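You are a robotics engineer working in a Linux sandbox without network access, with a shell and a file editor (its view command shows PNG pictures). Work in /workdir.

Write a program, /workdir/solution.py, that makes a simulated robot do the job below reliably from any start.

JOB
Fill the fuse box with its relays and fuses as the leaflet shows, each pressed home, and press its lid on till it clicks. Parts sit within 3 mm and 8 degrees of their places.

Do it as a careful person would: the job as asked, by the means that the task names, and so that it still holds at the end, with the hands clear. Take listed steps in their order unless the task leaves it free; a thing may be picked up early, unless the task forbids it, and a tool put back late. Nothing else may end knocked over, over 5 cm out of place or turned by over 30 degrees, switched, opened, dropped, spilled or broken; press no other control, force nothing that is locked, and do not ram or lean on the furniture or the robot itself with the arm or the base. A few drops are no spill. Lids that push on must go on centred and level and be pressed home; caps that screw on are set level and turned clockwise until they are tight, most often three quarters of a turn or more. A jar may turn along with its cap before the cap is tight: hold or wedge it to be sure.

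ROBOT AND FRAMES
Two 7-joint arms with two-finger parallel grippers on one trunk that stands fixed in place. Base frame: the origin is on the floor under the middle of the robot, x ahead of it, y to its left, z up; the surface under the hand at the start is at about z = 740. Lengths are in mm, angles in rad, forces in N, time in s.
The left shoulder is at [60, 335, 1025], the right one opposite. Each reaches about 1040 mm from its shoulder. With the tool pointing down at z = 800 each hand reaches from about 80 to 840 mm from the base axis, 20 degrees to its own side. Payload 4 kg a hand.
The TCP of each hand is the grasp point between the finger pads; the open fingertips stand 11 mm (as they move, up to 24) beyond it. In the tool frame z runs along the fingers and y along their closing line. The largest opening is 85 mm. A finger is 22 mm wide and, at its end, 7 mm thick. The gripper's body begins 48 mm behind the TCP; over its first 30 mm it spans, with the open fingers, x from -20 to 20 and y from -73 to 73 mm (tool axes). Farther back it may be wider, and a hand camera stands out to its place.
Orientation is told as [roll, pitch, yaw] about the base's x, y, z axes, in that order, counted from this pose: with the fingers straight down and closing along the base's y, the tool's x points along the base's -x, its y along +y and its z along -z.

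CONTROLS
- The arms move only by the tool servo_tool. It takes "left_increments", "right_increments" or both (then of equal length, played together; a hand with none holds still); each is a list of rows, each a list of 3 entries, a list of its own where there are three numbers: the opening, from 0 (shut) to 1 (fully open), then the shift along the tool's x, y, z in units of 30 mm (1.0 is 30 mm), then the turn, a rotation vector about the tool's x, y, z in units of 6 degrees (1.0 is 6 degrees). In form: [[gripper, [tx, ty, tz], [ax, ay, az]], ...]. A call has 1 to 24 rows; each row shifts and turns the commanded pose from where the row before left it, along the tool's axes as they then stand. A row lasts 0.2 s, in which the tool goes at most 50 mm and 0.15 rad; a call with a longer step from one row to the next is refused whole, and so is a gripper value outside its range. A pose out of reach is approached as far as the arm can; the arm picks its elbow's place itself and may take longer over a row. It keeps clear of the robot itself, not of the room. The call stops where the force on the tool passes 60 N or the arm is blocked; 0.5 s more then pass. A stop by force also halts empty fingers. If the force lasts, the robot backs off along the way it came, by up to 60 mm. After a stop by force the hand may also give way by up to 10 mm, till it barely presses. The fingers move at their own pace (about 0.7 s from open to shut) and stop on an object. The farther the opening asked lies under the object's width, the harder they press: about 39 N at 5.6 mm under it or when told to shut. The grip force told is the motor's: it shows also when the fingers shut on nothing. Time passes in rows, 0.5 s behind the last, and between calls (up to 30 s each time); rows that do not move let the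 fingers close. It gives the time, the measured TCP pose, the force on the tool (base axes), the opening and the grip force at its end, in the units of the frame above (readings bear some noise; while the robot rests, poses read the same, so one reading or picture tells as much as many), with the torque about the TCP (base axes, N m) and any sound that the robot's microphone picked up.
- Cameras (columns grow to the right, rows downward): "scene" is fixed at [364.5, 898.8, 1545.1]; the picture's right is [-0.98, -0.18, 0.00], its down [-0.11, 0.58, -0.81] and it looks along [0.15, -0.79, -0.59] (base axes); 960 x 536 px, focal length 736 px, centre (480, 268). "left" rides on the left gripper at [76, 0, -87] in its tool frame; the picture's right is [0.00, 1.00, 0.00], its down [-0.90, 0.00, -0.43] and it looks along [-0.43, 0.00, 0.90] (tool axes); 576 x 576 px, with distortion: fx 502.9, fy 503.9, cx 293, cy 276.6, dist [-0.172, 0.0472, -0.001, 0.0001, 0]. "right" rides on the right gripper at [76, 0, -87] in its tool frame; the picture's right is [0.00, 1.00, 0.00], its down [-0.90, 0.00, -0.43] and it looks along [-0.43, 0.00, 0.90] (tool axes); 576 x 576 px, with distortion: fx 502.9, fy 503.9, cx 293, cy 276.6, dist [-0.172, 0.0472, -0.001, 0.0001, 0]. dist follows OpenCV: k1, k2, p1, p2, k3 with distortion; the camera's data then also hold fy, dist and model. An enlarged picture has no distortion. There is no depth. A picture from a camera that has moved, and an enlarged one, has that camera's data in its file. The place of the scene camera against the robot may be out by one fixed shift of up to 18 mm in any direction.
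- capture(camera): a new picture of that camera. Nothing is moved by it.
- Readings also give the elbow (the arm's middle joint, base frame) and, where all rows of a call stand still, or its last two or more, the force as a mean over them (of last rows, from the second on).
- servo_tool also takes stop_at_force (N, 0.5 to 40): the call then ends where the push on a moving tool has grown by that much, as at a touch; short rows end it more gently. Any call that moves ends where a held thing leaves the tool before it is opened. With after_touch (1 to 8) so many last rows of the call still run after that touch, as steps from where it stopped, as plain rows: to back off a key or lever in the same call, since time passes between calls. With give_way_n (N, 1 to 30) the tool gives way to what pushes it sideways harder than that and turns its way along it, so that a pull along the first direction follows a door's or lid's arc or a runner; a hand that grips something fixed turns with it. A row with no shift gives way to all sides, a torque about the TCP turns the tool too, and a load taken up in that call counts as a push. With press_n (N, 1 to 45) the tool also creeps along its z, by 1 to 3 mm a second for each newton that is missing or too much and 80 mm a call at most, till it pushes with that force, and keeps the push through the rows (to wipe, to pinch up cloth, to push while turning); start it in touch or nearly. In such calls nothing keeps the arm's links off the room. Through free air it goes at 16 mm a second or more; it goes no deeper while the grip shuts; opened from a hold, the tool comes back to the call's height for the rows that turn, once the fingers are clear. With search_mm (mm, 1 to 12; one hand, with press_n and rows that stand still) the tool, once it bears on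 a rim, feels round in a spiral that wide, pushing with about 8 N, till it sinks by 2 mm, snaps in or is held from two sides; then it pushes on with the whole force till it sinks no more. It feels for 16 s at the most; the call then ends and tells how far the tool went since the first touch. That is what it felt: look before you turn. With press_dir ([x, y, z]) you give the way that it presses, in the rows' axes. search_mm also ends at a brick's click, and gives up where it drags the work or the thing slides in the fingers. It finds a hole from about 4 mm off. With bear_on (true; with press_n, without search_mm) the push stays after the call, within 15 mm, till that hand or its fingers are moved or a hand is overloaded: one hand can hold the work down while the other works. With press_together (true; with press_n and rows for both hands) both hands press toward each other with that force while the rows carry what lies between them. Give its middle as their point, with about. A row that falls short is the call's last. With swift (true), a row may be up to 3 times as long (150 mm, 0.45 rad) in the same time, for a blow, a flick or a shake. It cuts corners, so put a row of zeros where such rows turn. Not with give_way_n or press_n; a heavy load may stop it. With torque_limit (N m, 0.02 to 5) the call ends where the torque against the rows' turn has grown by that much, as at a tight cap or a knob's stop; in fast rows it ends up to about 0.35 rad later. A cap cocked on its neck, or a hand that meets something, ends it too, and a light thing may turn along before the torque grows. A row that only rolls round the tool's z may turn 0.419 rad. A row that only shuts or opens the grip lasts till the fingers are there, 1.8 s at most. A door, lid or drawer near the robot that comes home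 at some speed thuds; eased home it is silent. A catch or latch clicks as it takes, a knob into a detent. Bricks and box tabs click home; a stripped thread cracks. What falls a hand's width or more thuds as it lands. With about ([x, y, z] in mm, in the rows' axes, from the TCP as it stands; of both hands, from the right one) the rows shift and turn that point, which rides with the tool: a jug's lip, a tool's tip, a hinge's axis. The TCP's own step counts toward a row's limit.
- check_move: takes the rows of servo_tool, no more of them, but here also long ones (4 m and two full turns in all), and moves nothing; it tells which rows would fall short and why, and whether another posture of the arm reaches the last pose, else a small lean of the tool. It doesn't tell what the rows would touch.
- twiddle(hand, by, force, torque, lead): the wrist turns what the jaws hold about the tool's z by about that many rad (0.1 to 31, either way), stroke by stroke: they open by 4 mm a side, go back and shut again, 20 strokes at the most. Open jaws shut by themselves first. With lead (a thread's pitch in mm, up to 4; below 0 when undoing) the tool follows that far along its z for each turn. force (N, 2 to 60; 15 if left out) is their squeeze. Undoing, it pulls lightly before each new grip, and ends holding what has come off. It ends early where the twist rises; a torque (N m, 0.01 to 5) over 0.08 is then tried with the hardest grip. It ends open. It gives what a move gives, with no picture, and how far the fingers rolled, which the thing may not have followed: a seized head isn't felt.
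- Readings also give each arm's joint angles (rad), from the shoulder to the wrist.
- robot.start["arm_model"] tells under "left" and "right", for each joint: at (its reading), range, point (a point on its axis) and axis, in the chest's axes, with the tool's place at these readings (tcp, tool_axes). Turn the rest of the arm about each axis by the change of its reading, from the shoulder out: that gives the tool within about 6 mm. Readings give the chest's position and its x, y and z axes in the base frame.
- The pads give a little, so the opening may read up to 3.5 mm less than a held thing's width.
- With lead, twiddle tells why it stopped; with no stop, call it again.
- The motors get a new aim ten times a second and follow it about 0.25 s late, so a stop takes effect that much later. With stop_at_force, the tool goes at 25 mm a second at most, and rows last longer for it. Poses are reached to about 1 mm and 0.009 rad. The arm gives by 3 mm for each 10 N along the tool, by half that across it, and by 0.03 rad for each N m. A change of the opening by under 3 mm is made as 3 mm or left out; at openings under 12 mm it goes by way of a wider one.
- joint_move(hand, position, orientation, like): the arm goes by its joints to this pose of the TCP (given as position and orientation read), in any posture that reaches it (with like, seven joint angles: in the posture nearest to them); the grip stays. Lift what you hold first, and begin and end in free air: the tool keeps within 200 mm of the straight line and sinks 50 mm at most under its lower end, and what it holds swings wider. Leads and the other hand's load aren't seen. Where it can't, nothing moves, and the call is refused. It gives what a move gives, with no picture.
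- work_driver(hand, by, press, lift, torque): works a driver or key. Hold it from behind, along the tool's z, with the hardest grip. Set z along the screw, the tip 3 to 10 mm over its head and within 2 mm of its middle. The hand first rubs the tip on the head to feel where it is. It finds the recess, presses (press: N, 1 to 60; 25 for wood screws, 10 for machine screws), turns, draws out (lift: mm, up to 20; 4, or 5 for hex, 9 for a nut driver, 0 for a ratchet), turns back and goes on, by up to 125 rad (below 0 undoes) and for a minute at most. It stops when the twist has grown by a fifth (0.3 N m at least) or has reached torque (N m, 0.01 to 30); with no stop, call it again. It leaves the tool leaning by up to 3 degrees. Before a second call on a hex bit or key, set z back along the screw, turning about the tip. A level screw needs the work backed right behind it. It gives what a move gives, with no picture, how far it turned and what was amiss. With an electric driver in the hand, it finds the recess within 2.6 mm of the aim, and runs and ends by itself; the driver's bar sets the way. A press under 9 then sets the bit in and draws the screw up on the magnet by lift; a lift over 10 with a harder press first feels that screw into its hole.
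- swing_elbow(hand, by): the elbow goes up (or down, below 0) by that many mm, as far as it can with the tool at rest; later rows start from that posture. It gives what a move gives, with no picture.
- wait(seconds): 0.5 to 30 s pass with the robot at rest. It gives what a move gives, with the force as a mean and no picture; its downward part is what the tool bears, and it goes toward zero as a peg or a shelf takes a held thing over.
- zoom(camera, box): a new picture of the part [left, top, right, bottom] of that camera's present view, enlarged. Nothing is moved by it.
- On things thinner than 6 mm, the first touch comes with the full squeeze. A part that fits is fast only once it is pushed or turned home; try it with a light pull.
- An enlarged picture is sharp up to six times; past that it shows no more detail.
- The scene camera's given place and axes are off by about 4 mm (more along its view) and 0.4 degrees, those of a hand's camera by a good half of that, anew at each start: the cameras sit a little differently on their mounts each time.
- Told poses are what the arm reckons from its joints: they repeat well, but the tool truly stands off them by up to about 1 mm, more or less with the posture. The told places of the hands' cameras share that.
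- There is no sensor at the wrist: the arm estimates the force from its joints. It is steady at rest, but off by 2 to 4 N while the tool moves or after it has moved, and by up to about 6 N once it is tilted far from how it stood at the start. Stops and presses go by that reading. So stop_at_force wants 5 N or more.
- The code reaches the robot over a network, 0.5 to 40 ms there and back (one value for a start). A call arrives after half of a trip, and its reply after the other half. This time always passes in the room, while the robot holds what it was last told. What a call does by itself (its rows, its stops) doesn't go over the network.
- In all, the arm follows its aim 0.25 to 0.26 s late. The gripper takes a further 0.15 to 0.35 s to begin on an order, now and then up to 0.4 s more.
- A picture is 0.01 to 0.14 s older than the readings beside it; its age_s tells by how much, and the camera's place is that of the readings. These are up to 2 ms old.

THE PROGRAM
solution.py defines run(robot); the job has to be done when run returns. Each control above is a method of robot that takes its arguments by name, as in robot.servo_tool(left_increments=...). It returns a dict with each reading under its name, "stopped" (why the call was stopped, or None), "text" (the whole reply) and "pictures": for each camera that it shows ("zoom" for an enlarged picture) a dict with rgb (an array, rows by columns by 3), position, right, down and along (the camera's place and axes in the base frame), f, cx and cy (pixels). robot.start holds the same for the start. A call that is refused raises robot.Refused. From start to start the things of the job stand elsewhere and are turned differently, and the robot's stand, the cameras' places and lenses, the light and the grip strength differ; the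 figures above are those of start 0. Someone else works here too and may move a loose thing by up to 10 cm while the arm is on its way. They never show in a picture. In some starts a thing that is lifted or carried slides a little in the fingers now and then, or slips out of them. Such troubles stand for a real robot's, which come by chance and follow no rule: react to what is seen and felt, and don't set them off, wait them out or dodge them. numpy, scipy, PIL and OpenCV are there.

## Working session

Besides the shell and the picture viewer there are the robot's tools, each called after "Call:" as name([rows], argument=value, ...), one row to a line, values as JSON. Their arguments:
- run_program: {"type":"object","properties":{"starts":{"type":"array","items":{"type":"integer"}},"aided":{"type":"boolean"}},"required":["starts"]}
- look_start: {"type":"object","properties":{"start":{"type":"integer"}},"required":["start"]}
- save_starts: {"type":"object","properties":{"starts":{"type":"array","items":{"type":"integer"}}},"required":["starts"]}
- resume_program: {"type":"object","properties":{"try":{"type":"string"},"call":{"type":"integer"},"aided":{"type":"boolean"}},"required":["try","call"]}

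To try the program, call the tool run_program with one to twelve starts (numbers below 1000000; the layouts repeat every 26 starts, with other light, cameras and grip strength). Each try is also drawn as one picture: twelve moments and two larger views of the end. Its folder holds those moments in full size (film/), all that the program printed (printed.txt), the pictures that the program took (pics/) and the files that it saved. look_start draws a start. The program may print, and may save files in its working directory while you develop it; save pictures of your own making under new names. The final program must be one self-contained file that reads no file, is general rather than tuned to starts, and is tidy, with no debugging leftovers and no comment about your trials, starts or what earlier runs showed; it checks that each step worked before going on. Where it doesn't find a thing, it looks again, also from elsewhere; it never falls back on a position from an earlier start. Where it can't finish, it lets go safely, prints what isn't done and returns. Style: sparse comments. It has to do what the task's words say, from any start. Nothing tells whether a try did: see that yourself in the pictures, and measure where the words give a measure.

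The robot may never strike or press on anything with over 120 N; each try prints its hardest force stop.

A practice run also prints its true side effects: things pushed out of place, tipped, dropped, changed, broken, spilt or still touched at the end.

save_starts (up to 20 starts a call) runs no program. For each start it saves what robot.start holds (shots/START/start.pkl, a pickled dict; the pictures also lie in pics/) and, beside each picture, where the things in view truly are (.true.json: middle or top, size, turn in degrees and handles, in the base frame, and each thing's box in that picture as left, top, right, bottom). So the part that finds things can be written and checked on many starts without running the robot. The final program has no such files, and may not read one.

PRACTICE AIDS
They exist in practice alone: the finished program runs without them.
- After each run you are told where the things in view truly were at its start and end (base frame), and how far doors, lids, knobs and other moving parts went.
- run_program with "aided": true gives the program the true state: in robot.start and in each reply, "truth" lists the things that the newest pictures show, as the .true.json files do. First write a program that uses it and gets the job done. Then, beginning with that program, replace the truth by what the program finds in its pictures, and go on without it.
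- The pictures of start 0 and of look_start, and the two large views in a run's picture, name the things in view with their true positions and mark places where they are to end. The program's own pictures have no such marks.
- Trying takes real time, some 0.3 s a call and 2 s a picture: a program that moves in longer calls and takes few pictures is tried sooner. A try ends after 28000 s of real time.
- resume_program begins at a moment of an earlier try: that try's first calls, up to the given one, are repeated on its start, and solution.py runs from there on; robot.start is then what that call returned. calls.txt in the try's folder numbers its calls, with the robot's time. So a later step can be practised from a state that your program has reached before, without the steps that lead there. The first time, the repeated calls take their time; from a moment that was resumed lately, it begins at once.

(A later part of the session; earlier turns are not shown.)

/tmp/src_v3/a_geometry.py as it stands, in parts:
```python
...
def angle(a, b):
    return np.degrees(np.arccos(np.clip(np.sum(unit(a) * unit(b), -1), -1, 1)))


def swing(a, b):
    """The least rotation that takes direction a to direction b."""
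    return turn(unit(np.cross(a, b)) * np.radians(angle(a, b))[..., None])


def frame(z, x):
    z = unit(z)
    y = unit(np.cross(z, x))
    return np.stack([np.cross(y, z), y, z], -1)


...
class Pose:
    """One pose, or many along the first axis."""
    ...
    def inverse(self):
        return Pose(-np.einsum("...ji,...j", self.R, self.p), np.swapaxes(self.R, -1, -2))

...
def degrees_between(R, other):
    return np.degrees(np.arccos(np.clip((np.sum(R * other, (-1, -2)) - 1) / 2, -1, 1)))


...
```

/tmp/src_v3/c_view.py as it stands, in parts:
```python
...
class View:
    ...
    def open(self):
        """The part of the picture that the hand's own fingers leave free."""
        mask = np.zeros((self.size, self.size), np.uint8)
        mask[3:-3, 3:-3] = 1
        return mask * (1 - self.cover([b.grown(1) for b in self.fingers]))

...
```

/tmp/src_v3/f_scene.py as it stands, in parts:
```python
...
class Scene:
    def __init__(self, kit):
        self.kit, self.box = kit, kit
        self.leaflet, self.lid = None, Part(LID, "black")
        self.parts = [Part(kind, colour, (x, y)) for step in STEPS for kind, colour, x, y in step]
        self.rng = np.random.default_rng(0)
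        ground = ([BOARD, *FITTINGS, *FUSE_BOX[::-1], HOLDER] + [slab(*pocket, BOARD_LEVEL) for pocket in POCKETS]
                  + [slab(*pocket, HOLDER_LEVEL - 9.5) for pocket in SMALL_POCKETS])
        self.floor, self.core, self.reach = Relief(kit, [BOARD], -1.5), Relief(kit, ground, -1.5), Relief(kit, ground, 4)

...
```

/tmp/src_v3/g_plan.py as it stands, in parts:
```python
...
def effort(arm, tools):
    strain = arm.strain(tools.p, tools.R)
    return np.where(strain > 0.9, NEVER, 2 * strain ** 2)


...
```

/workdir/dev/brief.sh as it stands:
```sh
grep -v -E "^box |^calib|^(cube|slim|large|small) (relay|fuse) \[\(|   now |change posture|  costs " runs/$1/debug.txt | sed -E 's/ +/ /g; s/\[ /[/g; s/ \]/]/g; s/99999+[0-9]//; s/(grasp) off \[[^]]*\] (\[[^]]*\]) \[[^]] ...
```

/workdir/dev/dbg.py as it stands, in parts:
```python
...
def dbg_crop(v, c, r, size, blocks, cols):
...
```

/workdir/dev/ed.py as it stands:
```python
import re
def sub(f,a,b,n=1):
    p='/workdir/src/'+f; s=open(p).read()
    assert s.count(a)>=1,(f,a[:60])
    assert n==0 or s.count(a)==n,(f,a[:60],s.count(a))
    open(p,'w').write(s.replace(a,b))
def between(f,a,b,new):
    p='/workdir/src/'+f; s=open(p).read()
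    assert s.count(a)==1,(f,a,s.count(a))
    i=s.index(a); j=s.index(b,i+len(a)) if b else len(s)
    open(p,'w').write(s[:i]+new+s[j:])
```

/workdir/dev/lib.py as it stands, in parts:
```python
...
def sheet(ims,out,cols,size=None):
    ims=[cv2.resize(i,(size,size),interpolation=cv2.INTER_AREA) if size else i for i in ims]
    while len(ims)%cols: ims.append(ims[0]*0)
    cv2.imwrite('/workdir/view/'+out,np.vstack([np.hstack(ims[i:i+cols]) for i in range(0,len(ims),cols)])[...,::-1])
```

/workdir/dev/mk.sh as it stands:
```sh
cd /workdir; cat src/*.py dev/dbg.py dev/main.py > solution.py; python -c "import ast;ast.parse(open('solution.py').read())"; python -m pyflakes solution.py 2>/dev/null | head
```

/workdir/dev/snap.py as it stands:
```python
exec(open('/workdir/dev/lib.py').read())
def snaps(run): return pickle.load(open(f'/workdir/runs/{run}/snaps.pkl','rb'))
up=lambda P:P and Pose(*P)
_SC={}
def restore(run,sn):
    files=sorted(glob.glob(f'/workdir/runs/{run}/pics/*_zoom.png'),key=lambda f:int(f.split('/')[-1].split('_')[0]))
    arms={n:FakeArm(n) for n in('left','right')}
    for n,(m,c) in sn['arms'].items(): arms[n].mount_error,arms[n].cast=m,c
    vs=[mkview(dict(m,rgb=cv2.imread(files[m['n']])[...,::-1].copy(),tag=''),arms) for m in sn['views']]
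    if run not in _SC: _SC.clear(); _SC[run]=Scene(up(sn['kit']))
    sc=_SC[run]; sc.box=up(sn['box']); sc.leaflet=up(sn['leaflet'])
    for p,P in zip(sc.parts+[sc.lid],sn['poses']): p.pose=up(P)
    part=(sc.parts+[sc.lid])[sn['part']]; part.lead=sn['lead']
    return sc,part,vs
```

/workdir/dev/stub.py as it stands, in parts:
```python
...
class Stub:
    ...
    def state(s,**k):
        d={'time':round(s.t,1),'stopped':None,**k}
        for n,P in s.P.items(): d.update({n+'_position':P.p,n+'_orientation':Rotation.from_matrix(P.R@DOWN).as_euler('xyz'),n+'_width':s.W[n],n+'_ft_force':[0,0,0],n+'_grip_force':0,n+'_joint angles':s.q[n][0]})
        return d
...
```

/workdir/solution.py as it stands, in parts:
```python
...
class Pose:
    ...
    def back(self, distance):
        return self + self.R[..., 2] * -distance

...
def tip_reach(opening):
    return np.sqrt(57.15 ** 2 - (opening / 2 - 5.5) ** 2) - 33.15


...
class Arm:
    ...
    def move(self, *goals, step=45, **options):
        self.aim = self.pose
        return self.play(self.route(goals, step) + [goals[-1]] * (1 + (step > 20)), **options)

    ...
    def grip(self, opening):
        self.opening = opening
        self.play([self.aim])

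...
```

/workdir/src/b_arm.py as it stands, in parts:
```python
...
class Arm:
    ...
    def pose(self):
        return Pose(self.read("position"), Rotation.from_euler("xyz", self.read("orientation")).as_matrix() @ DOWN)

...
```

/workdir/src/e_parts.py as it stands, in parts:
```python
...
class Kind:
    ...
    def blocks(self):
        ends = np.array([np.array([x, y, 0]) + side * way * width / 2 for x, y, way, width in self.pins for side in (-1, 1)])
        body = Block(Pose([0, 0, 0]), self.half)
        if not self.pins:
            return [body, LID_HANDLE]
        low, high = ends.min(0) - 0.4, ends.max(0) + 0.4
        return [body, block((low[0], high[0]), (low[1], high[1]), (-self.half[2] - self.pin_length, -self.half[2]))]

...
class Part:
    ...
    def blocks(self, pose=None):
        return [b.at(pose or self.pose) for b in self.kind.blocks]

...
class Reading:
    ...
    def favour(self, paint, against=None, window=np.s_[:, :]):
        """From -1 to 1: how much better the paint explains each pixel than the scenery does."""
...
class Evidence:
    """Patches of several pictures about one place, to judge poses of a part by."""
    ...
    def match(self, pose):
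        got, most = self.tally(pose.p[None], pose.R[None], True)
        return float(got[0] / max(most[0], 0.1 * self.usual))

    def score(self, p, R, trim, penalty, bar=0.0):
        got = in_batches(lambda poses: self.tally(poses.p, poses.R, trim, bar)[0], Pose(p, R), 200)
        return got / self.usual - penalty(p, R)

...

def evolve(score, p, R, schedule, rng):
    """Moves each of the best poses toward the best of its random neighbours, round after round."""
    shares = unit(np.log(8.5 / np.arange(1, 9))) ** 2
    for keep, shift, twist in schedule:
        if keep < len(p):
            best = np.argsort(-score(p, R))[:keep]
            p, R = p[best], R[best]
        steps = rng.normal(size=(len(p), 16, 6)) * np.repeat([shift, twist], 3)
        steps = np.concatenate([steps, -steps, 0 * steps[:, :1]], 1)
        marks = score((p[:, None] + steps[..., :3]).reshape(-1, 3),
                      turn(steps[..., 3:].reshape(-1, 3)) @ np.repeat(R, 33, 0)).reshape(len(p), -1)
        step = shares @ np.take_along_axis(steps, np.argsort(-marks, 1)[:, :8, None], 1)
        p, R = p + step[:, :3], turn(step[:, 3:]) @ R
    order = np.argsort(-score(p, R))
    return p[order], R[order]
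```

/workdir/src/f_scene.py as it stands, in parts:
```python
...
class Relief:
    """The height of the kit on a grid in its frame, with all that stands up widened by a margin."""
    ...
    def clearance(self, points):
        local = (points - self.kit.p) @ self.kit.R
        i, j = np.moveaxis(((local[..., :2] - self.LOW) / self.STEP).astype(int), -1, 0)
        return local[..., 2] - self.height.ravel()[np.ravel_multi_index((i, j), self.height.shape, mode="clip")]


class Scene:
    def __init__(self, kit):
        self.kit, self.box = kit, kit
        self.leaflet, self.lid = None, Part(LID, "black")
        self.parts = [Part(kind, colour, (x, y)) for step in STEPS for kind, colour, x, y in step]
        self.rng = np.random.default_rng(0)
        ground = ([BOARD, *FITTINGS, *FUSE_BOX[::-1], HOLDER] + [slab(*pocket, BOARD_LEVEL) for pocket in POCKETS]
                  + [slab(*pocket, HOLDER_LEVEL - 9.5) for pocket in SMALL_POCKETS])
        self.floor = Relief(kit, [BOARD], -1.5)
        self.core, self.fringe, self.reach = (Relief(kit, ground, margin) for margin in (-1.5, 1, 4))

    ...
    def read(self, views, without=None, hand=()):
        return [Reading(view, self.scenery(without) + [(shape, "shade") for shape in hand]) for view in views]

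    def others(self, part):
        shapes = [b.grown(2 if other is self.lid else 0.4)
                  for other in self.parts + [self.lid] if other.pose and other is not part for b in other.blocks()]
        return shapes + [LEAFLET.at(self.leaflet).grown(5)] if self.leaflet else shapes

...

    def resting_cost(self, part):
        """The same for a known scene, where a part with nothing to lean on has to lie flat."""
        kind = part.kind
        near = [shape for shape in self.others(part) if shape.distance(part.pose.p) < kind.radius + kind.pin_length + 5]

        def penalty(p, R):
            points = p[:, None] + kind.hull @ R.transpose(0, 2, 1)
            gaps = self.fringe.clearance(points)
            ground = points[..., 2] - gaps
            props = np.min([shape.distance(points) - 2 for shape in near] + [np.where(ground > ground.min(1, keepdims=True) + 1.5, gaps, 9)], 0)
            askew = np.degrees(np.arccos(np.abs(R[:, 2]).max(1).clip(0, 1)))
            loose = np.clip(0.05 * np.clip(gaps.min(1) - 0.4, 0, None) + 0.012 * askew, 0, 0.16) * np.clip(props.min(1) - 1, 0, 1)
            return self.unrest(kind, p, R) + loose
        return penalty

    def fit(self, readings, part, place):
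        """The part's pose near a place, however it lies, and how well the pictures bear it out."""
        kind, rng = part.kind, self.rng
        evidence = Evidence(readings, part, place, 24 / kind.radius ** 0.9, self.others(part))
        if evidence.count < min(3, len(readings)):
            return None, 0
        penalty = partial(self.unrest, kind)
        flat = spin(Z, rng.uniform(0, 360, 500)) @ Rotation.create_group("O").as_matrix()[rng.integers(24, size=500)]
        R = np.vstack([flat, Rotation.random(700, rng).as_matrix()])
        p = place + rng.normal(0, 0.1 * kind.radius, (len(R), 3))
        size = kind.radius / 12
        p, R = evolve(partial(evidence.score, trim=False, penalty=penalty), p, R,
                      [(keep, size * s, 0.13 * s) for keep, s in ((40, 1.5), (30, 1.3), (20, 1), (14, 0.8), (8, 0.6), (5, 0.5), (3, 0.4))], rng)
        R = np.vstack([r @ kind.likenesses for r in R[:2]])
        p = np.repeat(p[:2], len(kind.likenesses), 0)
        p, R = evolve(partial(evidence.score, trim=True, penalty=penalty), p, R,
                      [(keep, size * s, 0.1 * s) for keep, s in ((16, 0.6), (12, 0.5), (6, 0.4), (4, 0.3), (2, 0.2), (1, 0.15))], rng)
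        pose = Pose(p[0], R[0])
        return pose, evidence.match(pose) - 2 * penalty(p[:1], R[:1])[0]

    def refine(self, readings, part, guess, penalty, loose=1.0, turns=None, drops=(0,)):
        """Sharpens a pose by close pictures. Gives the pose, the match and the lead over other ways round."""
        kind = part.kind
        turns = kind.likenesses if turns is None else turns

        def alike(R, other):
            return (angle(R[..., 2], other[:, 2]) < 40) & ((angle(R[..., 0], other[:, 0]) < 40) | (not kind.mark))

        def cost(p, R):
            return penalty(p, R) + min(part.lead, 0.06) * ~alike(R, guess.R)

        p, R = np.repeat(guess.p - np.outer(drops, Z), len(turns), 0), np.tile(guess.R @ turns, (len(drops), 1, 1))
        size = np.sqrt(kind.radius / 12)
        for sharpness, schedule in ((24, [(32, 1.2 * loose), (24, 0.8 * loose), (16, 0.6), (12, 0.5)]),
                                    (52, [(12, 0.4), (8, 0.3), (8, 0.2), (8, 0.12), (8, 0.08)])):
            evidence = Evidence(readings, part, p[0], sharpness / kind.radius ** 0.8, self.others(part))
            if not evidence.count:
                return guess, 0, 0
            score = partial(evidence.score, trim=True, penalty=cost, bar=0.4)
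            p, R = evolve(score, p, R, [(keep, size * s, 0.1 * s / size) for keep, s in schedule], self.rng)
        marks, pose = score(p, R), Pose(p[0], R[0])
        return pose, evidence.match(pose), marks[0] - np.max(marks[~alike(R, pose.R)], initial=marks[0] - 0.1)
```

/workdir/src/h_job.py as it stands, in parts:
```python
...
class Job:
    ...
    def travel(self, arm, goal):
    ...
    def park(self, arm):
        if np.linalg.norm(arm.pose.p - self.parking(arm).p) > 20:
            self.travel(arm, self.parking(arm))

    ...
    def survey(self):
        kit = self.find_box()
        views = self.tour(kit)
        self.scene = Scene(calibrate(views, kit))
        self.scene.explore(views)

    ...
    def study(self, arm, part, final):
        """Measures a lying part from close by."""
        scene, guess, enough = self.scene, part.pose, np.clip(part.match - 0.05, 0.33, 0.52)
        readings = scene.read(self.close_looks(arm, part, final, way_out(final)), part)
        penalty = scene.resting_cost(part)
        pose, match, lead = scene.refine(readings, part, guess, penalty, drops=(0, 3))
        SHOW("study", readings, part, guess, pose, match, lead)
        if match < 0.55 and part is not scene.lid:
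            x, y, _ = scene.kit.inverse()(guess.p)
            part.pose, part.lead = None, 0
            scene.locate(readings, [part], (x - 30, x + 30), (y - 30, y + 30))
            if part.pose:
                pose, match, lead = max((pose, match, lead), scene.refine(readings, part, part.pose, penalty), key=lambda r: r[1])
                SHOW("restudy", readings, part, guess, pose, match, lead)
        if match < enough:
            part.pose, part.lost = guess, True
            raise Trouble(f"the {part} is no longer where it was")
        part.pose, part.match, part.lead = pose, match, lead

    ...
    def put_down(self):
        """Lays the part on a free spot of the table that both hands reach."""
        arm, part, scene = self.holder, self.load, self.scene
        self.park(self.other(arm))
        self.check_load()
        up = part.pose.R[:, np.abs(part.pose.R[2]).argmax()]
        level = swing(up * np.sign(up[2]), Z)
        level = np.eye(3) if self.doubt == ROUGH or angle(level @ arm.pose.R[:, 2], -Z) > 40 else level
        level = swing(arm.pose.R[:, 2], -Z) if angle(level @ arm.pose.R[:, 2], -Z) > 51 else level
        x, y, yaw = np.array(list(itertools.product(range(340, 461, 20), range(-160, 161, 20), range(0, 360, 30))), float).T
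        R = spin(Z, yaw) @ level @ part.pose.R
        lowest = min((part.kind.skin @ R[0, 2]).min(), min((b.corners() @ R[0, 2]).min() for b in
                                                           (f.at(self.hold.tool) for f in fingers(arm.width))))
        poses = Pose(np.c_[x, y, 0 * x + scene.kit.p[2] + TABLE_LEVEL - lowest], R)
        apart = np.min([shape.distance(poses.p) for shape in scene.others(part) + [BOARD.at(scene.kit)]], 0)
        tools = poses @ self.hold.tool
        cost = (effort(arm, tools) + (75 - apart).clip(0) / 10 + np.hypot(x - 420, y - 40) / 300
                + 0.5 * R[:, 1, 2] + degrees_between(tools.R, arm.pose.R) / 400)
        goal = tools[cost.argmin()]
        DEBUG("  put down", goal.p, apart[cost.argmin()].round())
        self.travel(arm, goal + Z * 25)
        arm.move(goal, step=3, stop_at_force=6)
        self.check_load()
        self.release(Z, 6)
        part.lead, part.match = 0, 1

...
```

```bash
cd /workdir; cat > dev/r2.py <<'E'
exec(open('/workdir/dev/snap.py').read())
import copy
out=[]
for a in sys.argv[1:]:
    run,k=a.split(':'); run=run if '_' in run else '023_start'+run; sn=snaps(run)[int(k)]
    sc,part,vs=restore(run,sn); guess=up(sn['guess']); part.pose=guess; rd=sc.read(vs,part); old=up(sn['pose'])
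    pen=sc.resting_cost(part); pose,m,lead=sc.refine(rd,part,guess,pen,drops=(0,3))
    u=old.R[:,np.abs(old.R[2]).argmax()]; flat=Pose(old.p,swing(u*np.sign(u[2]),Z)@old.R); flat=flat+-Z*sc.fringe.clearance(flat(part.kind.hull)).min()
    f2,m2,_=sc.refine(rd,part,flat,lambda p,R:.05*np.abs(p[:,2]-flat.p[2])+.02*degrees_between(R*[[0],[0],[1]],flat.R*[[0],[0],[1]])*0+.02*angle(R[:,2],flat.R[2]),1,np.eye(3)[None])
    ev=Evidence(rd,part,old.p,52/part.kind.radius**.8,sc.others(part))
    print(a,[((sc.kit.inverse()@P).p.round(1),round(ev.match(P),2),'score',ev.score(P.p[None],P.R[None],True,lambda p,R:0,.4).round(2),'pen',pen(P.p[None],P.R[None]).round(2)) for P in (old,pose,f2)])
    for r in rd:
        v=r.view; rad=part.kind.radius*1.15+part.kind.pin_length*.6
        out.append(dbg_crop(v,pose.p,rad,260,[part.blocks(pose)[0]],[(255,0,255)])); out.append(dbg_crop(v,pose.p,rad,260,[part.blocks(f2)[0]],[(0,255,255)]))
        w=copy.copy(v); m=r.favour(part.colour); w.rgb=np.dstack([np.clip(-m,0,1)*255,np.clip(m,0,1)*255,m*0]).astype(np.uint8); out.append(dbg_crop(w,pose.p,rad,260,[],[]))
sheet(out,'r2.jpg',6)
E
python dev/r2.py 15:30 15:32 15:47 21:24 21:25 19:52 | sed 's/array//g'
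```

```text
15:30 [(([-118.5,   71. ,  -41.4]), 0.72, 'score', ([0.18]), 'pen', ([0.06])), (([-118.4,   70.9,  -41.1]), 0.69, 'score', ([0.16]), 'pen', ([0.01])), (([-118.4,   71. ,  -41.4]), 0.67, 'score', ([0.15]), 'pen', ([0.01]))]
15:32 [(([-116.5,   81.1,  -37.7]), 0.7, 'score', ([0.16]), 'pen', ([0.18])), (([-118.8,   72.1,  -41.4]), -0.07, 'score', ([-0.19]), 'pen', ([0.])), (([-116.5,   81.1,  -41.3]), 0.67, 'score', ([0.15]), 'pen', ([0.]))]
15:47 [(([-173.3,  129.7,  -38.6]), 0.57, 'score', ([0.11]), 'pen', ([0.18])), (([-174.2,  130.1,  -40.2]), 0.45, 'score', ([0.05]), 'pen', ([0.06])), (([-173.1,  130.3,  -41.4]), 0.81, 'score', ([0.23]), 'pen', ([0.]))]
21:24 [(([  5.1, 373.8, -37.4]), 0.69, 'score', ([0.17]), 'pen', ([0.01])), (([  5.2, 373.9, -38. ]), 0.7, 'score', ([0.17]), 'pen', ([0.01])), (([  4.9, 374.2, -35.6]), 0.62, 'score', ([0.13]), 'pen', ([0.]))]
21:25 [(([  6.8, 376.5, -38.4]), 0.63, 'score', ([0.15]), 'pen', ([0.1])), (([  4.8, 374.9, -38.7]), 0.13, 'score', ([-0.1]), 'pen', ([0.])), (([  7.2, 375.8, -39.6]), 0.79, 'score', ([0.22]), 'pen', ([0.]))]
19:52 [(([-176.8,  180.5,  -37.6]), 0.61, 'score', ([0.13]), 'pen', ([0.18])), (([-177.7,  180.5,  -39.9]), 0.63, 'score', ([0.15]), 'pen', ([0.11])), (([-177. ,  180.5,  -41.3]), 0.76, 'score', ([0.2]), 'pen', ([0.]))]
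```

View /workdir/view/r2.jpg

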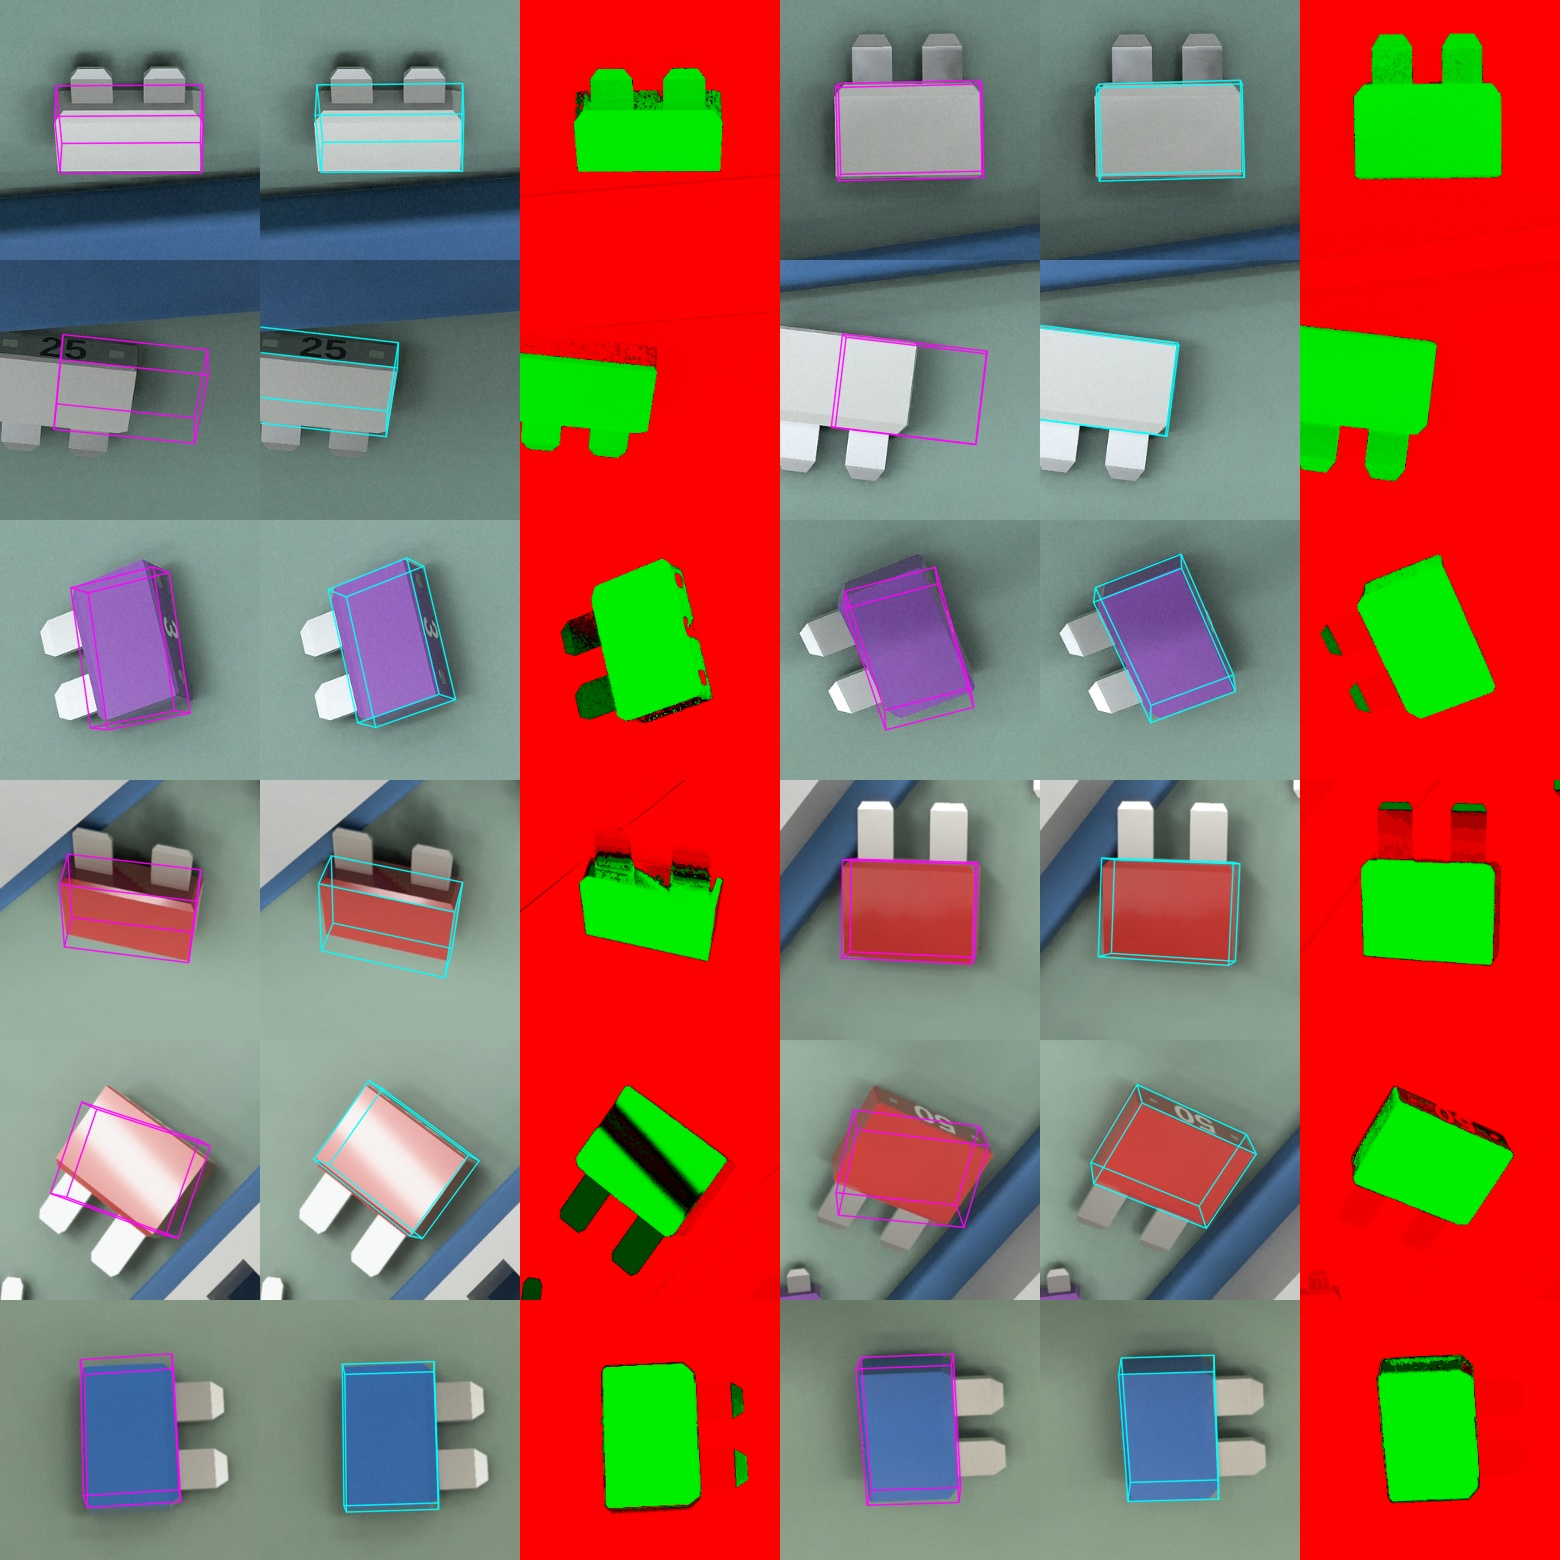

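```bash
cd /workdir; cat > /tmp/e.py <<'E'
exec(open('/workdir/dev/ed.py').read())
between('f_scene.py','    def resting_cost(self, part):','    def fit(self','')
sub('f_scene.py','''self.floor = Relief(kit, [BOARD], -1.5)
        self.core, self.fringe, self.reach = (Relief(kit, ground, margin) for margin in (-1.5, 1, 4))''','''self.floor, self.core, self.reach = Relief(kit, [BOARD], -1.5), Relief(kit, ground, -1.5), Relief(kit, ground, 4)''')
sub('e_parts.py','def evolve(score, p, R, schedule, rng):','def evolve(score, p, R, schedule, rng, freedom=1):')
sub('e_parts.py','np.repeat([shift, twist], 3)\n','np.repeat([shift, twist], 3) * freedom\n')
sub('f_scene.py','loose=1.0, turns=None, drops=(0,)):','loose=1.0, turns=None, drops=(0,), freedom=1):')
sub('f_scene.py','for keep, s in schedule], self.rng)','for keep, s in schedule], self.rng, freedom)')
sub('f_scene.py','''initial=marks[0] - 0.1)
''','''initial=marks[0] - 0.1)

    def settle(self, readings, part, guess):
        """Likewise for a lying part, which is taken to lie flat unless the pictures speak against it."""
        penalty = partial(self.unrest, part.kind)
        pose, match, lead = self.refine(readings, part, guess, penalty, drops=(0, 3))
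        R = levelling(pose.R) @ pose.R
        flat = Pose(pose.p - Z * (self.core.clearance(pose.p) + (part.kind.hull @ R[2]).min()), R)
        flat, flat_match, _ = self.refine(readings, part, flat, penalty, 1, np.eye(3)[None], freedom=[1, 1, 0.15, 0, 0, 1])
        costs = penalty(np.array([pose.p, flat.p]), np.array([pose.R, flat.R]))
        DEBUG("      free", round(match, 2), "flat", round(flat_match, 2), costs, "askew", degrees_between(R, pose.R).round(), "dz", round(pose.p[2] - flat.p[2], 1))
        return (flat, flat_match, lead) if flat_match - 2 * costs[1] + 0.06 > match - 2 * costs[0] else (pose, match, lead)
''')
sub('a_geometry.py','''def frame(z, x):''','''def levelling(R):
    """The least rotation that sets one of these axes upright."""
    up = R[:, np.abs(R[2]).argmax()]
    return swing(up * np.sign(up[2]), Z)


def frame(z, x):''')
sub('h_job.py','''        penalty = scene.resting_cost(part)
        pose, match, lead = scene.refine(readings, part, guess, penalty, drops=(0, 3))
''','''        pose, match, lead = scene.settle(readings, part, guess)
''')
sub('h_job.py','scene.refine(readings, part, part.pose, penalty), key','scene.settle(readings, part, part.pose), key')
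sub('h_job.py','''        up = part.pose.R[:, np.abs(part.pose.R[2]).argmax()]
        level = swing(up * np.sign(up[2]), Z)
''','''        level = levelling(part.pose.R)
''')
E
python /tmp/e.py; cat > dev/r1.py <<'E'
exec(open('/workdir/dev/snap.py').read())
cv2.setNumThreads(1)
LAST=[None]
def DEBUG(*a): LAST[0]=a
n=[0,0]
for run in sys.argv[1:]:
    for k,sn in enumerate(snaps(run)):
        if 'study' not in sn['tag']: continue
        sc,part,vs=restore(run,sn); guess=up(sn['pose'] if sn['tag']=='restudy' else sn['guess']); part.pose=guess; rd=sc.read(vs,part)
        pose,m,lead=sc.settle(rd,part,guess); a=LAST[0]; isflat=np.abs(pose.R[2]).max()>.99999; n[int(isflat)]+=1
        if m>.4 and (not isflat and a[3]>a[1]-.2 or isflat and (a[6]>6 or abs(a[8])>1.2)): print(run[9:],k,part,(sc.kit.inverse()@pose).p.round(),'FLAT' if isflat else 'free',*a[1:],flush=True)
print(n)
E
export OMP_NUM_THREADS=1 OPENBLAS_NUM_THREADS=1; (python dev/r1.py 023_start{8,15,21,0} > /tmp/a.txt 2>&1 & python dev/r1.py 023_start{19,1,9,4} > /tmp/b.txt 2>&1; wait); cat /tmp/a.txt /tmp/b.txt | cut -c1-150
```

```text
8 21 orange large fuse [-122.  128.  -37.] free 0.72 flat 0.57 [0.02 0.  ] askew 12.0 dz 1.8
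8 24 red large fuse [-58. 377. -38.] free 0.76 flat 0.61 [0.01 0.  ] askew 8.0 dz 1.0
8 36 blue small fuse [-228.  129.  -41.] FLAT 0.68 flat 0.62 [0.01 0.  ] askew 5.0 dz 2.3
8 44 white small fuse [-226.  126.  -42.] FLAT 0.61 flat 0.69 [0.02 0.  ] askew 18.0 dz 4.1
15 15 brown slim relay [131. -12. -36.] free 0.87 flat 0.77 [0.01 0.  ] askew 2.0 dz 0.5
15 19 orange large fuse [-115.  282.  -37.] free 0.71 flat 0.62 [0.01 0.08] askew 6.0 dz 2.1
15 26 blue small fuse [-149.  196.  -41.] FLAT 0.7 flat 0.64 [0.01 0.  ] askew 7.0 dz 0.5
15 31 white small fuse [-117.   81.  -42.] FLAT 0.16 flat 0.64 [0.01 0.  ] askew 7.0 dz 1.0
15 37 red small fuse [-118.  135.  -41.] free 0.71 flat 0.62 [0.01 0.  ] askew 2.0 dz 0.4
15 47 purple small fuse [-173.  130.  -41.] FLAT 0.53 flat 0.8 [0.02 0.  ] askew 17.0 dz 1.7
21 8 grey cube relay [115. 238. -23.] FLAT 0.55 flat 0.4 [0.   0.16] askew 0.0 dz 7.0
21 9 grey cube relay [115. 238. -23.] FLAT 0.54 flat 0.39 [0.   0.16] askew 0.0 dz 6.9
21 24 red large fuse [  5. 374. -38.] free 0.71 flat 0.54 [0.01 0.09] askew 8.0 dz 1.3
21 27 red large fuse [  9. 371. -39.] free 0.7 flat 0.6 [0.01 0.  ] askew 3.0 dz 0.4
21 28 red large fuse [  5. 370. -40.] free 0.86 flat 0.78 [0. 0.] askew 1.0 dz -0.5
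21 35 yellow small fuse [-138.  373.  -42.] free 0.83 flat 0.73 [0.01 0.  ] askew 3.0 dz -0.6
21 37 purple small fuse [-45. 375. -43.] free 0.8 flat 0.64 [0.02 0.  ] askew 1.0 dz -0.9
21 42 red small fuse [-93. 248. -33.] free 0.66 flat 0.57 [0.01 0.  ] askew 8.0 dz 0.2
21 43 red small fuse [-230.  132.  -42.] free 0.78 flat 0.7 [0. 0.] askew 2.0 dz -0.5
0 11 blue slim relay [138. -42. -36.] free 0.82 flat 0.73 [0. 0.] askew 1.0 dz 0.9
0 36 blue small fuse [-178.  230.  -42.] FLAT 0.71 flat 0.66 [0.01 0.  ] askew 8.0 dz 0.5
[32, 83]
19 23 green large fuse [-122.  195.  -37.] free 0.66 flat 0.62 [0.01 0.09] askew 7.0 dz 1.9
19 25 red small fuse [-51. 160. -15.] free 0.99 flat 0.91 [0. 0.] askew 2.0 dz 0.5
19 34 blue small fuse [  5. 248. -24.] free 0.95 flat 0.84 [0.01 0.  ] askew 8.0 dz -0.8
19 38 blue small fuse [  4. 247. -23.] free 0.91 flat 0.83 [0.01 0.  ] askew 6.0 dz -0.1
19 43 blue small fuse [  8. 248. -24.] free 1.04 flat 0.93 [0.02 0.  ] askew 14.0 dz -0.8
19 52 blue small fuse [-177.  180.  -41.] FLAT 0.66 flat 0.75 [0.02 0.  ] askew 14.0 dz 1.5
1 25 green large fuse [  5. 287.  -9.] free 0.95 flat 0.88 [0.01 0.  ] askew 2.0 dz 3.7
1 31 yellow small fuse [-121.   82.  -41.] free 0.74 flat 0.64 [0.01 0.  ] askew 5.0 dz 0.1
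1 32 yellow small fuse [-213.   40.  -41.] FLAT 0.75 flat 0.72 [0. 0.] askew 2.0 dz 1.3
1 34 white small fuse [-133.  214.  -41.] free 0.7 flat 0.58 [0.01 0.  ] askew 4.0 dz 0.1
1 36 blue small fuse [-118.  238.  -41.] free 0.68 flat 0.59 [0.01 0.  ] askew 5.0 dz 0.3
1 49 purple small fuse [-232.  130.  -41.] FLAT 0.71 flat 0.75 [0.01 0.  ] askew 2.0 dz 1.5
1 53 black lid [-165.  -69.  -18.] free 0.62 flat 0.49 [0.01 0.16] askew 3.0 dz 3.0
9 3 dark green cube relay [136. 305. -29.] free 0.75 flat 0.61 [0.01 0.04] askew 4.0 dz 0.3
9 9 grey cube relay [ 62. 373. -29.] free 0.62 flat 0.44 [0.01 0.  ] askew 5.0 dz 0.4
9 15 brown slim relay [104. 218. -27.] free 0.76 flat 0.67 [0. 0.] askew 1.0 dz 1.2
9 29 blue small fuse [-130.  167.  -42.] FLAT 0.7 flat 0.62 [0.01 0.  ] askew 8.0 dz 0.7
9 31 red small fuse [-91. 272. -34.] free 0.68 flat 0.61 [0.01 0.  ] askew 3.0 dz -0.5
9 36 white small fuse [-148.  358.  -42.] free 0.64 flat 0.57 [0. 0.] askew 1.0 dz -0.5
9 40 white small fuse [-178.  135.  -42.] FLAT 0.2 flat 0.78 [0.02 0.  ] askew 44.0 dz 8.5
9 41 white small fuse [-178.  135.  -42.] free 0.87 flat 0.78 [0. 0.] askew 2.0 dz -0.6
9 48 yellow small fuse [-135.  323.  -41.] free 0.75 flat 0.68 [0. 0.] askew 1.0 dz 0.7
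4 30 red small fuse [  9. 247. -24.] free 0.98 flat 0.86 [0.01 0.  ] askew 8.0 dz -0.2
4 31 red small fuse [  8. 248. -24.] free 1.0 flat 0.87 [0.01 0.  ] askew 7.0 dz -0.2
4 32 red small fuse [  9. 251. -24.] FLAT 0.49 flat 0.61 [0.02 0.  ] askew 13.0 dz 0.2
[34, 82]
```

```bash
cd /workdir; cat > /tmp/e.py <<'E'
exec(open('/workdir/dev/ed.py').read())
sub('f_scene.py','costs[1] + 0.06 > match','costs[1] + 0.1 > match')
E
python /tmp/e.py; bash dev/mk.sh; cat >> solution.py <<'E'
def work(self):
    self.survey(); sc=self.scene
    part=min((p for p in sc.parts if p.kind is SMALL),key=lambda p:np.linalg.norm((sc.kit.inverse()@p.pose).p-[5,248,-24]))
    arm=self.rig.left; self.park(self.rig.right)
    for axis,deeper in ((1,0),(1,1.5),(1,3),(0,0),(0,1.5),(0,3),(1,1.5),(1,4.5),(0,4.5)):
        for again in range(2):
            cl=part.pose.R[:,axis]*[1,1,0]; Rs=[frame(-Z,np.cross(s*cl,-Z)) for s in(1,-1)]
            R=min(Rs,key=lambda R:effort(arm,Pose(part.pose.p,R).back(30))+degrees_between(R,arm.pose.R)/400); w=2*SMALL.half[axis]
            final=Pose(np.r_[part.pose(Z*5)[:2],sc.kit.p[2]+HOLDER_LEVEL+0.3],R).back(tip_reach(w))
            if not again: self.study(arm,part,final)
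        arm.opening=w+11; self.travel(arm,final+32*Z); arm.grip(arm.opening); arm.move(final+8*Z,step=6)
        arm.move(final+-deeper*Z,step=4,stop_at_force=8+deeper); a=(arm.pose.p-final.p,arm.read('ft_force'),bool(self.rig.state['stopped']))
        arm.grip(0); b=(arm.width,arm.pose.p-final.p,arm.read('ft_force'))
        arm.move(final+3*Z,step=2); c=arm.width; arm.move(final+0.5*Z,step=2)
        DEBUG('TEST',axis,deeper,'top',round(max(part.pose(SMALL.hull)[:,2])-sc.kit.p[2]-HOLDER_LEVEL,1),a,b,c)
        arm.grip(w+11); arm.move(final+35*Z)
Job.work=work
E
```

```text
(no output)
```

Call:
run_program(starts=[19,4])

```text
start 19: the program ran to its end; ended at 96 s after 51 calls; force stops 0; side effects: none; picture: runs/025_start19/film.png
truly, at the start (base frame, mm): black cube relay middle [735.0, 24.0, 758.0], turned -5.0 degrees; green cube relay middle [705.0, 180.0, 762.0], turned 4.0 degrees; black cube relay middle [649.0, -282.0, 762.0], turned 18.0 degrees; grey cube relay middle [663.0, 128.0, 772.0], turned -90.0 degrees; blue slim relay middle [707.0, 77.0, 756.0], turned -88.0 degrees; brown slim relay middle [742.0, -47.0, 748.0], turned -179.0 degrees; large orange fuse middle [394.0, 84.0, 744.0], turned 51.0 degrees; large red fuse middle [373.0, 201.0, 744.0], turned 178.0 degrees; large green fuse middle [481.0, 60.0, 748.0], turned -37.0 degrees; small red fuse middle [494.0, -13.0, 751.0], turned -174.0 degrees; small blue fuse middle [604.0, 107.0, 757.0], turned 0.0 degrees; small yellow fuse middle [481.0, -81.0, 749.0], turned -39.0 degrees; small white fuse middle [397.0, 233.0, 743.0], turned -109.0 degrees; small red fuse middle [547.0, 20.0, 765.0], turned -90.0 degrees; small purple fuse middle [539.0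, 244.0, 743.0], turned -87.0 degrees; small blue fuse middle [491.0, 160.0, 748.0], turned -180.0 degrees
truly, at the end (base frame, mm): black cube relay middle [735.0, 24.0, 758.0], turned -5.0 degrees; green cube relay middle [705.0, 180.0, 762.0], turned 4.0 degrees; black cube relay middle [649.0, -282.0, 762.0], turned 18.0 degrees; grey cube relay middle [663.0, 128.0, 772.0], turned -90.0 degrees; blue slim relay middle [707.0, 77.0, 756.0], turned -88.0 degrees; brown slim relay middle [742.0, -47.0, 748.0], turned -179.0 degrees; large red fuse middle [373.0, 201.0, 744.0], turned 178.0 degrees; small red fuse middle [494.0, -13.0, 751.0], turned -174.0 degrees; small blue fuse middle [604.0, 107.0, 757.0], turned 0.0 degrees; small yellow fuse middle [481.0, -81.0, 749.0], turned -39.0 degrees; small white fuse middle [397.0, 233.0, 743.0], turned -109.0 degrees; small purple fuse middle [539.0, 244.0, 743.0], turned -87.0 degrees; small blue fuse middle [491.0, 160.0, 748.0], turned -180.0 degrees; fuse box lid middle [629.0, -382.0, 775.0], turned 3.0 degrees; blue kit board middle [605.0, -140.0, 752.0], turned -90.0 degrees; open fuse box middle [605.0, -140.0, 766.0], turned -90.0 degrees
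CRASH

start 4: the program ran to its end; ended at 283 s after 172 calls; force stops 0; side effects: none; picture: runs/025_start4/film.png
truly, at the start (base frame, mm): black cube relay middle [737.0, -45.0, 754.0], turned 143.0 degrees; green cube relay middle [708.0, 46.0, 762.0], turned -9.0 degrees; black cube relay middle [744.0, -128.0, 758.0], turned 95.0 degrees; grey cube relay middle [667.0, 188.0, 756.0], turned 101.0 degrees; blue slim relay middle [704.0, -22.0, 756.0], turned 29.0 degrees; brown slim relay middle [645.0, -63.0, 756.0], turned -173.0 degrees; large orange fuse middle [502.0, 145.0, 752.0], turned -154.0 degrees; large red fuse middle [500.0, -13.0, 752.0], turned 15.0 degrees; large green fuse middle [446.0, -122.0, 744.0], turned 128.0 degrees; small red fuse middle [603.0, 57.0, 757.0], turned -3.0 degrees; small blue fuse middle [454.0, 127.0, 743.0], turned -80.0 degrees; small yellow fuse middle [511.0, -56.0, 751.0], turned -142.0 degrees; small white fuse middle [497.0, 88.0, 751.0], turned 35.0 degrees; small red fuse middle [451.0, 31.0, 743.0], turned -9.0 degrees; small purple fuse middle [486.0, 19.0, 749.0], turned 174.0 degrees; small blue fuse middle [517.0, 183.0, 743.0], turned 48.0 degrees
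truly, at the end (base frame, mm): black cube relay middle [737.0, -45.0, 754.0], turned 143.0 degrees; green cube relay middle [708.0, 46.0, 762.0], turned -9.0 degrees; black cube relay middle [744.0, -128.0, 758.0], turned 95.0 degrees; grey cube relay middle [668.0, 187.0, 756.0], turned 101.0 degrees; blue slim relay middle [704.0, -22.0, 756.0], turned 29.0 degrees; brown slim relay middle [645.0, -63.0, 756.0], turned -173.0 degrees; large orange fuse middle [502.0, 145.0, 752.0], turned -154.0 degrees; large red fuse middle [500.0, -13.0, 752.0], turned 15.0 degrees; large green fuse middle [446.0, -122.0, 744.0], turned 128.0 degrees; small red fuse middle [604.0, 55.0, 758.0], turned 2.0 degrees; small blue fuse middle [454.0, 127.0, 743.0], turned -80.0 degrees; small yellow fuse middle [511.0, -56.0, 751.0], turned -142.0 degrees; small white fuse middle [497.0, 88.0, 751.0], turned 35.0 degrees; small red fuse middle [451.0, 31.0, 743.0], turned -9.0 degrees; small purple fuse middle [486.0, 19.0, 749.0], turned 174.0 degrees; small blue fuse middle [517.0, 183.0, 743.0], turned 48.0 degrees
Not done: black cube relay, dark green cube relay, black cube relay, grey cube relay, blue slim relay, brown slim relay, orange large fuse, red large fuse, green large fuse, red small fuse, blue small fuse, yellow small fuse, white small fuse, red small fuse, purple small fuse, blue small fuse, black lid
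```

```bash
cd /workdir; grep -h -E "TEST|Error|posture|END|stopped" runs/025_start*/debug.txt | sed 's/array//g' | cut -c1-200
```

```text
AttributeError: 'NoneType' object has no attribute 'p'
END 96.2 cpu 31.616315171 rss 386
TEST 1 0 top 1.8 (([-0.28,  0.33,  0.82]), [0.0, -0.2, 1.2], False) (0.0, ([-0.38,  0.33,  1.12]), [1.5, -0.6, 1.6]) 0.0
TEST 1 1.5 top 2.1 (([ 1.  , -0.02, -0.38]), [-1.3, -0.8, 5.8], False) (0.0, ([ 0.6 , -0.42,  0.82]), [-1.2, -0.3, 5.8]) 0.0
TEST 1 3 top 1.7 (([-0.23,  0.23, -0.28]), [0.2, -1.8, 6.3], False) (0.0, ([-0.53, -0.27,  0.22]), [-0.9, -0.3, 5.4]) 0.0
TEST 0 0 top 1.2 (([-0.56, -0.18,  0.39]), [1.2, -0.7, 1.6], False) (0.0, ([-0.56, -0.28,  0.69]), [1.2, -0.8, 0.9]) 0.0
TEST 0 1.5 top 1.6 (([ 0.54, -0.3 , -0.51]), [1.7, -1.2, 2.6], False) (0.0, ([ 0.44, -2.9 ,  2.99]), [1.6, -1.9, 6.5]) 0.0
TEST 0 3 top 1.9 (([ 0.54, -0.66, -0.91]), [0.5, -0.7, 4.4], False) (0.0, ([ 1.34, -3.76,  3.19]), [3.1, -3.7, 6.7]) 0.0
TEST 1 1.5 top 1.6 (([-0.01, -0.25, -0.38]), [-0.2, 0.7, 5.1], False) (0.0, ([ 1.19, -0.45,  0.02]), [0.1, 0.1, 5.2]) 0.0
TEST 1 4.5 top 1.9 (([ 1.13, -0.01, -0.68]), [-1.4, -1.7, 6.3], False) (0.0, ([2.33, 0.09, 0.02]), [2.1, -0.1, 6.8]) 0.0
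TEST 0 4.5 top 1.7 (([-0.07, -0.33, -1.31]), [-1.6, 0.3, 6.7], False) (0.0, ([2.03, 4.67, 2.59]), [-3.0, 5.1, 12.9]) 0.0
END 282.6 cpu 50.304038136 rss 392
```

```bash
cd /workdir; grep -E "^(cube|slim|large|small)" runs/025_start19/debug.txt | cut -c1-700; bash dev/brief.sh 023_start4 | grep -A22 -m1 "^red small fuse \[60" | cut -c1-120; bash dev/brief.sh 023_start8 | grep -B3 -A3 -m1 "rough w 8" | cut -c1-120; python - <<'E'
exec(open('/workdir/dev/snap.py').read())
run='023_start19'; S=snaps(run); out=[]
for k in (27,29):
    sc,part,vs=restore(run,S[k]); out+=[((v.rgb/255)**.7*255).astype(np.uint8) for v in vs]
sheet(out,'tips.jpg',2)
E
```

```text
cube relay [('black', [735.0, 23.0, 752.0], 0.64), ('black', [644.0, -282.0, 762.0], 0.43), ('black', [347.0, -337.0, 793.0], -0.03), ('dark green', [704.0, 175.0, 762.0], 0.67), ('dark green', [481.0, 55.0, 754.0], -0.33), ('grey', [663.0, 128.0, 777.0], 0.59), ('grey', [582.0, -70.0, 798.0], -0.08)]
slim relay [('blue', [709.0, 72.0, 755.0], 0.54), ('blue', [497.0, 157.0, 734.0], -0.36), ('brown', [747.0, -48.0, 747.0], 0.63), ('brown', None, 0.0)]
large fuse [('orange', [399.0, 80.0, 744.0], 0.9), ('orange', None, 0.0), ('red', [490.0, -9.0, 752.0], -0.2), ('red', [373.0, 208.0, 744.0], 0.69), ('green', [477.0, 55.0, 748.0], 0.72), ('green', [709.0, 180.0, 762.0], 0.07)]
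small fuse [('red', [497.0, -15.0, 751.0], 0.72), ('red', [547.0, 20.0, 768.0], 0.7), ('red', [538.0, -67.0, 789.0], -0.03), ('blue', [491.0, 157.0, 748.0], 0.25), ('blue', [602.0, 107.0, 760.0], 0.8), ('blue', [538.0, -88.0, 789.0], -0.04), ('yellow', [481.0, -81.0, 746.0], 0.58), ('yellow', [706.0, 343.0, 793.0], 0.08), ('white', [398.0, 236.0, 742.0], 0.6), ('white', [540.0, -139.0, 791.0], -0.04), ('purple', [539.0, 240.0, 742.0], 0.61), ('purple', [538.0, -189.0, 791.0], -0.09)]
small fuse [('blue', [492.0, 157.0, 748.0], 0.15), ('blue', [538.0, -92.0, 789.0], -0.01), ('blue', [539.0, -213.0, 790.0], -0.07), ('blue', None, 0.0), ('blue', None, 0.0), ('blue', None, 0.0), ('blue', None, 0.0), ('blue', None, 0.0)]
red small fuse [602.75 57.17 761.29] t 961.5
 #27 study [-0.03 -0.3 -0.43] turn [0.55 -1. 0.1] flip 180 match 1.19 lead 0.028
 pick left 5.7 w 5.1 bite 2.1 spare 5.5 tilt 1.0
 grasp [-0.14 -0.51 -0.96] width 0.0 of 5.1 False
 grasp failed off [-0.28 0.86 0.6] [-0.14 -0.51 -0.96] F [0.3, 0.1, 1.3] False
 TROUBLE the fingers did not close on the red small fuse 990.5
 #28 study [-0.14 0.71 -0.68] turn [-1.05 -2.45 2.34] flip 180 match 0.93 lead 0.058
 pick left 9.0 rough w 6.0 bite 2.6 spare 5.5 tilt 0.0
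 grasp [-0.59 -0.4 -0.62] width 0.0 of 6.0 False
 grasp failed off [-0.79 0.4 0.78] [-0.59 -0.4 -0.62] F [-0.6, -1.0, 0.9] False
 TROUBLE the fingers did not close on the red small fuse 1012.5
 #29 study [0.73 -0.08 0.07] turn [0.1 2.98 -0.09] flip 180 match 0.58 lead 0.055
 #30 study [4.33 -0.23 -0.] turn [1.36 3.82 -0.53] flip 0 match 0.91 lead 0.100
 pick right 9.0 rough w 6.0 bite 2.7 spare 5.5 tilt 0.0
 grasp [-0.52 0.2 -0.75] width 0.0 of 6.0 False
 grasp failed off [0.18 0.4 0.05] [-0.52 0.2 -0.75] F [0.0, 2.4, 3.1] False
 TROUBLE the fingers did not close on the red small fuse 1062.1
 #31 study [-0.84 0.26 -0.12] turn [-0.69 4.12 0.24] flip 0 match 1.00 lead 0.100
 pick right 8.8 rough w 20.0 bite 3.1 spare 5.5 tilt 0.0
 grasp [-0.6 -0.56 0.] width 0.0 of 20.0 False
 grasp failed off [-0.3 0.34 0.1] [-0.6 -0.56 0.] F [0.9, 0.9, 1.9] False
 TROUBLE the fingers did not close on the red small fuse 1091.2
 #32 study [1.04 0.14 -0.09] turn [3.78 -3.32 -0.68] flip 180 match 0.49 lead 0.032
 search 1.0 [1.9, -0.3, -3.1] [1.11 0.08 -0.] : it sank and bears again, or is held fro True 1182.7
blue small fuse [653.39 239.26 761.85] t 1185.8
 #34 study [0.96 -1.36 -0.83] turn [3.42 -8.75 -0.34] flip 0 match 0.95 lead 0.025
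 pick left 7.9 rough w 8.0 bite 3.5 spare 5.5 tilt 0.0
 grasp [-0.2 0.04 0.03] width 5.2 of 8.0 False
 put down [427.66 38.21 781.96] 124.0
 travel stopped left stopped in row 12 (left hand): the held thing left the tool; the commanded pose is now the measured
```

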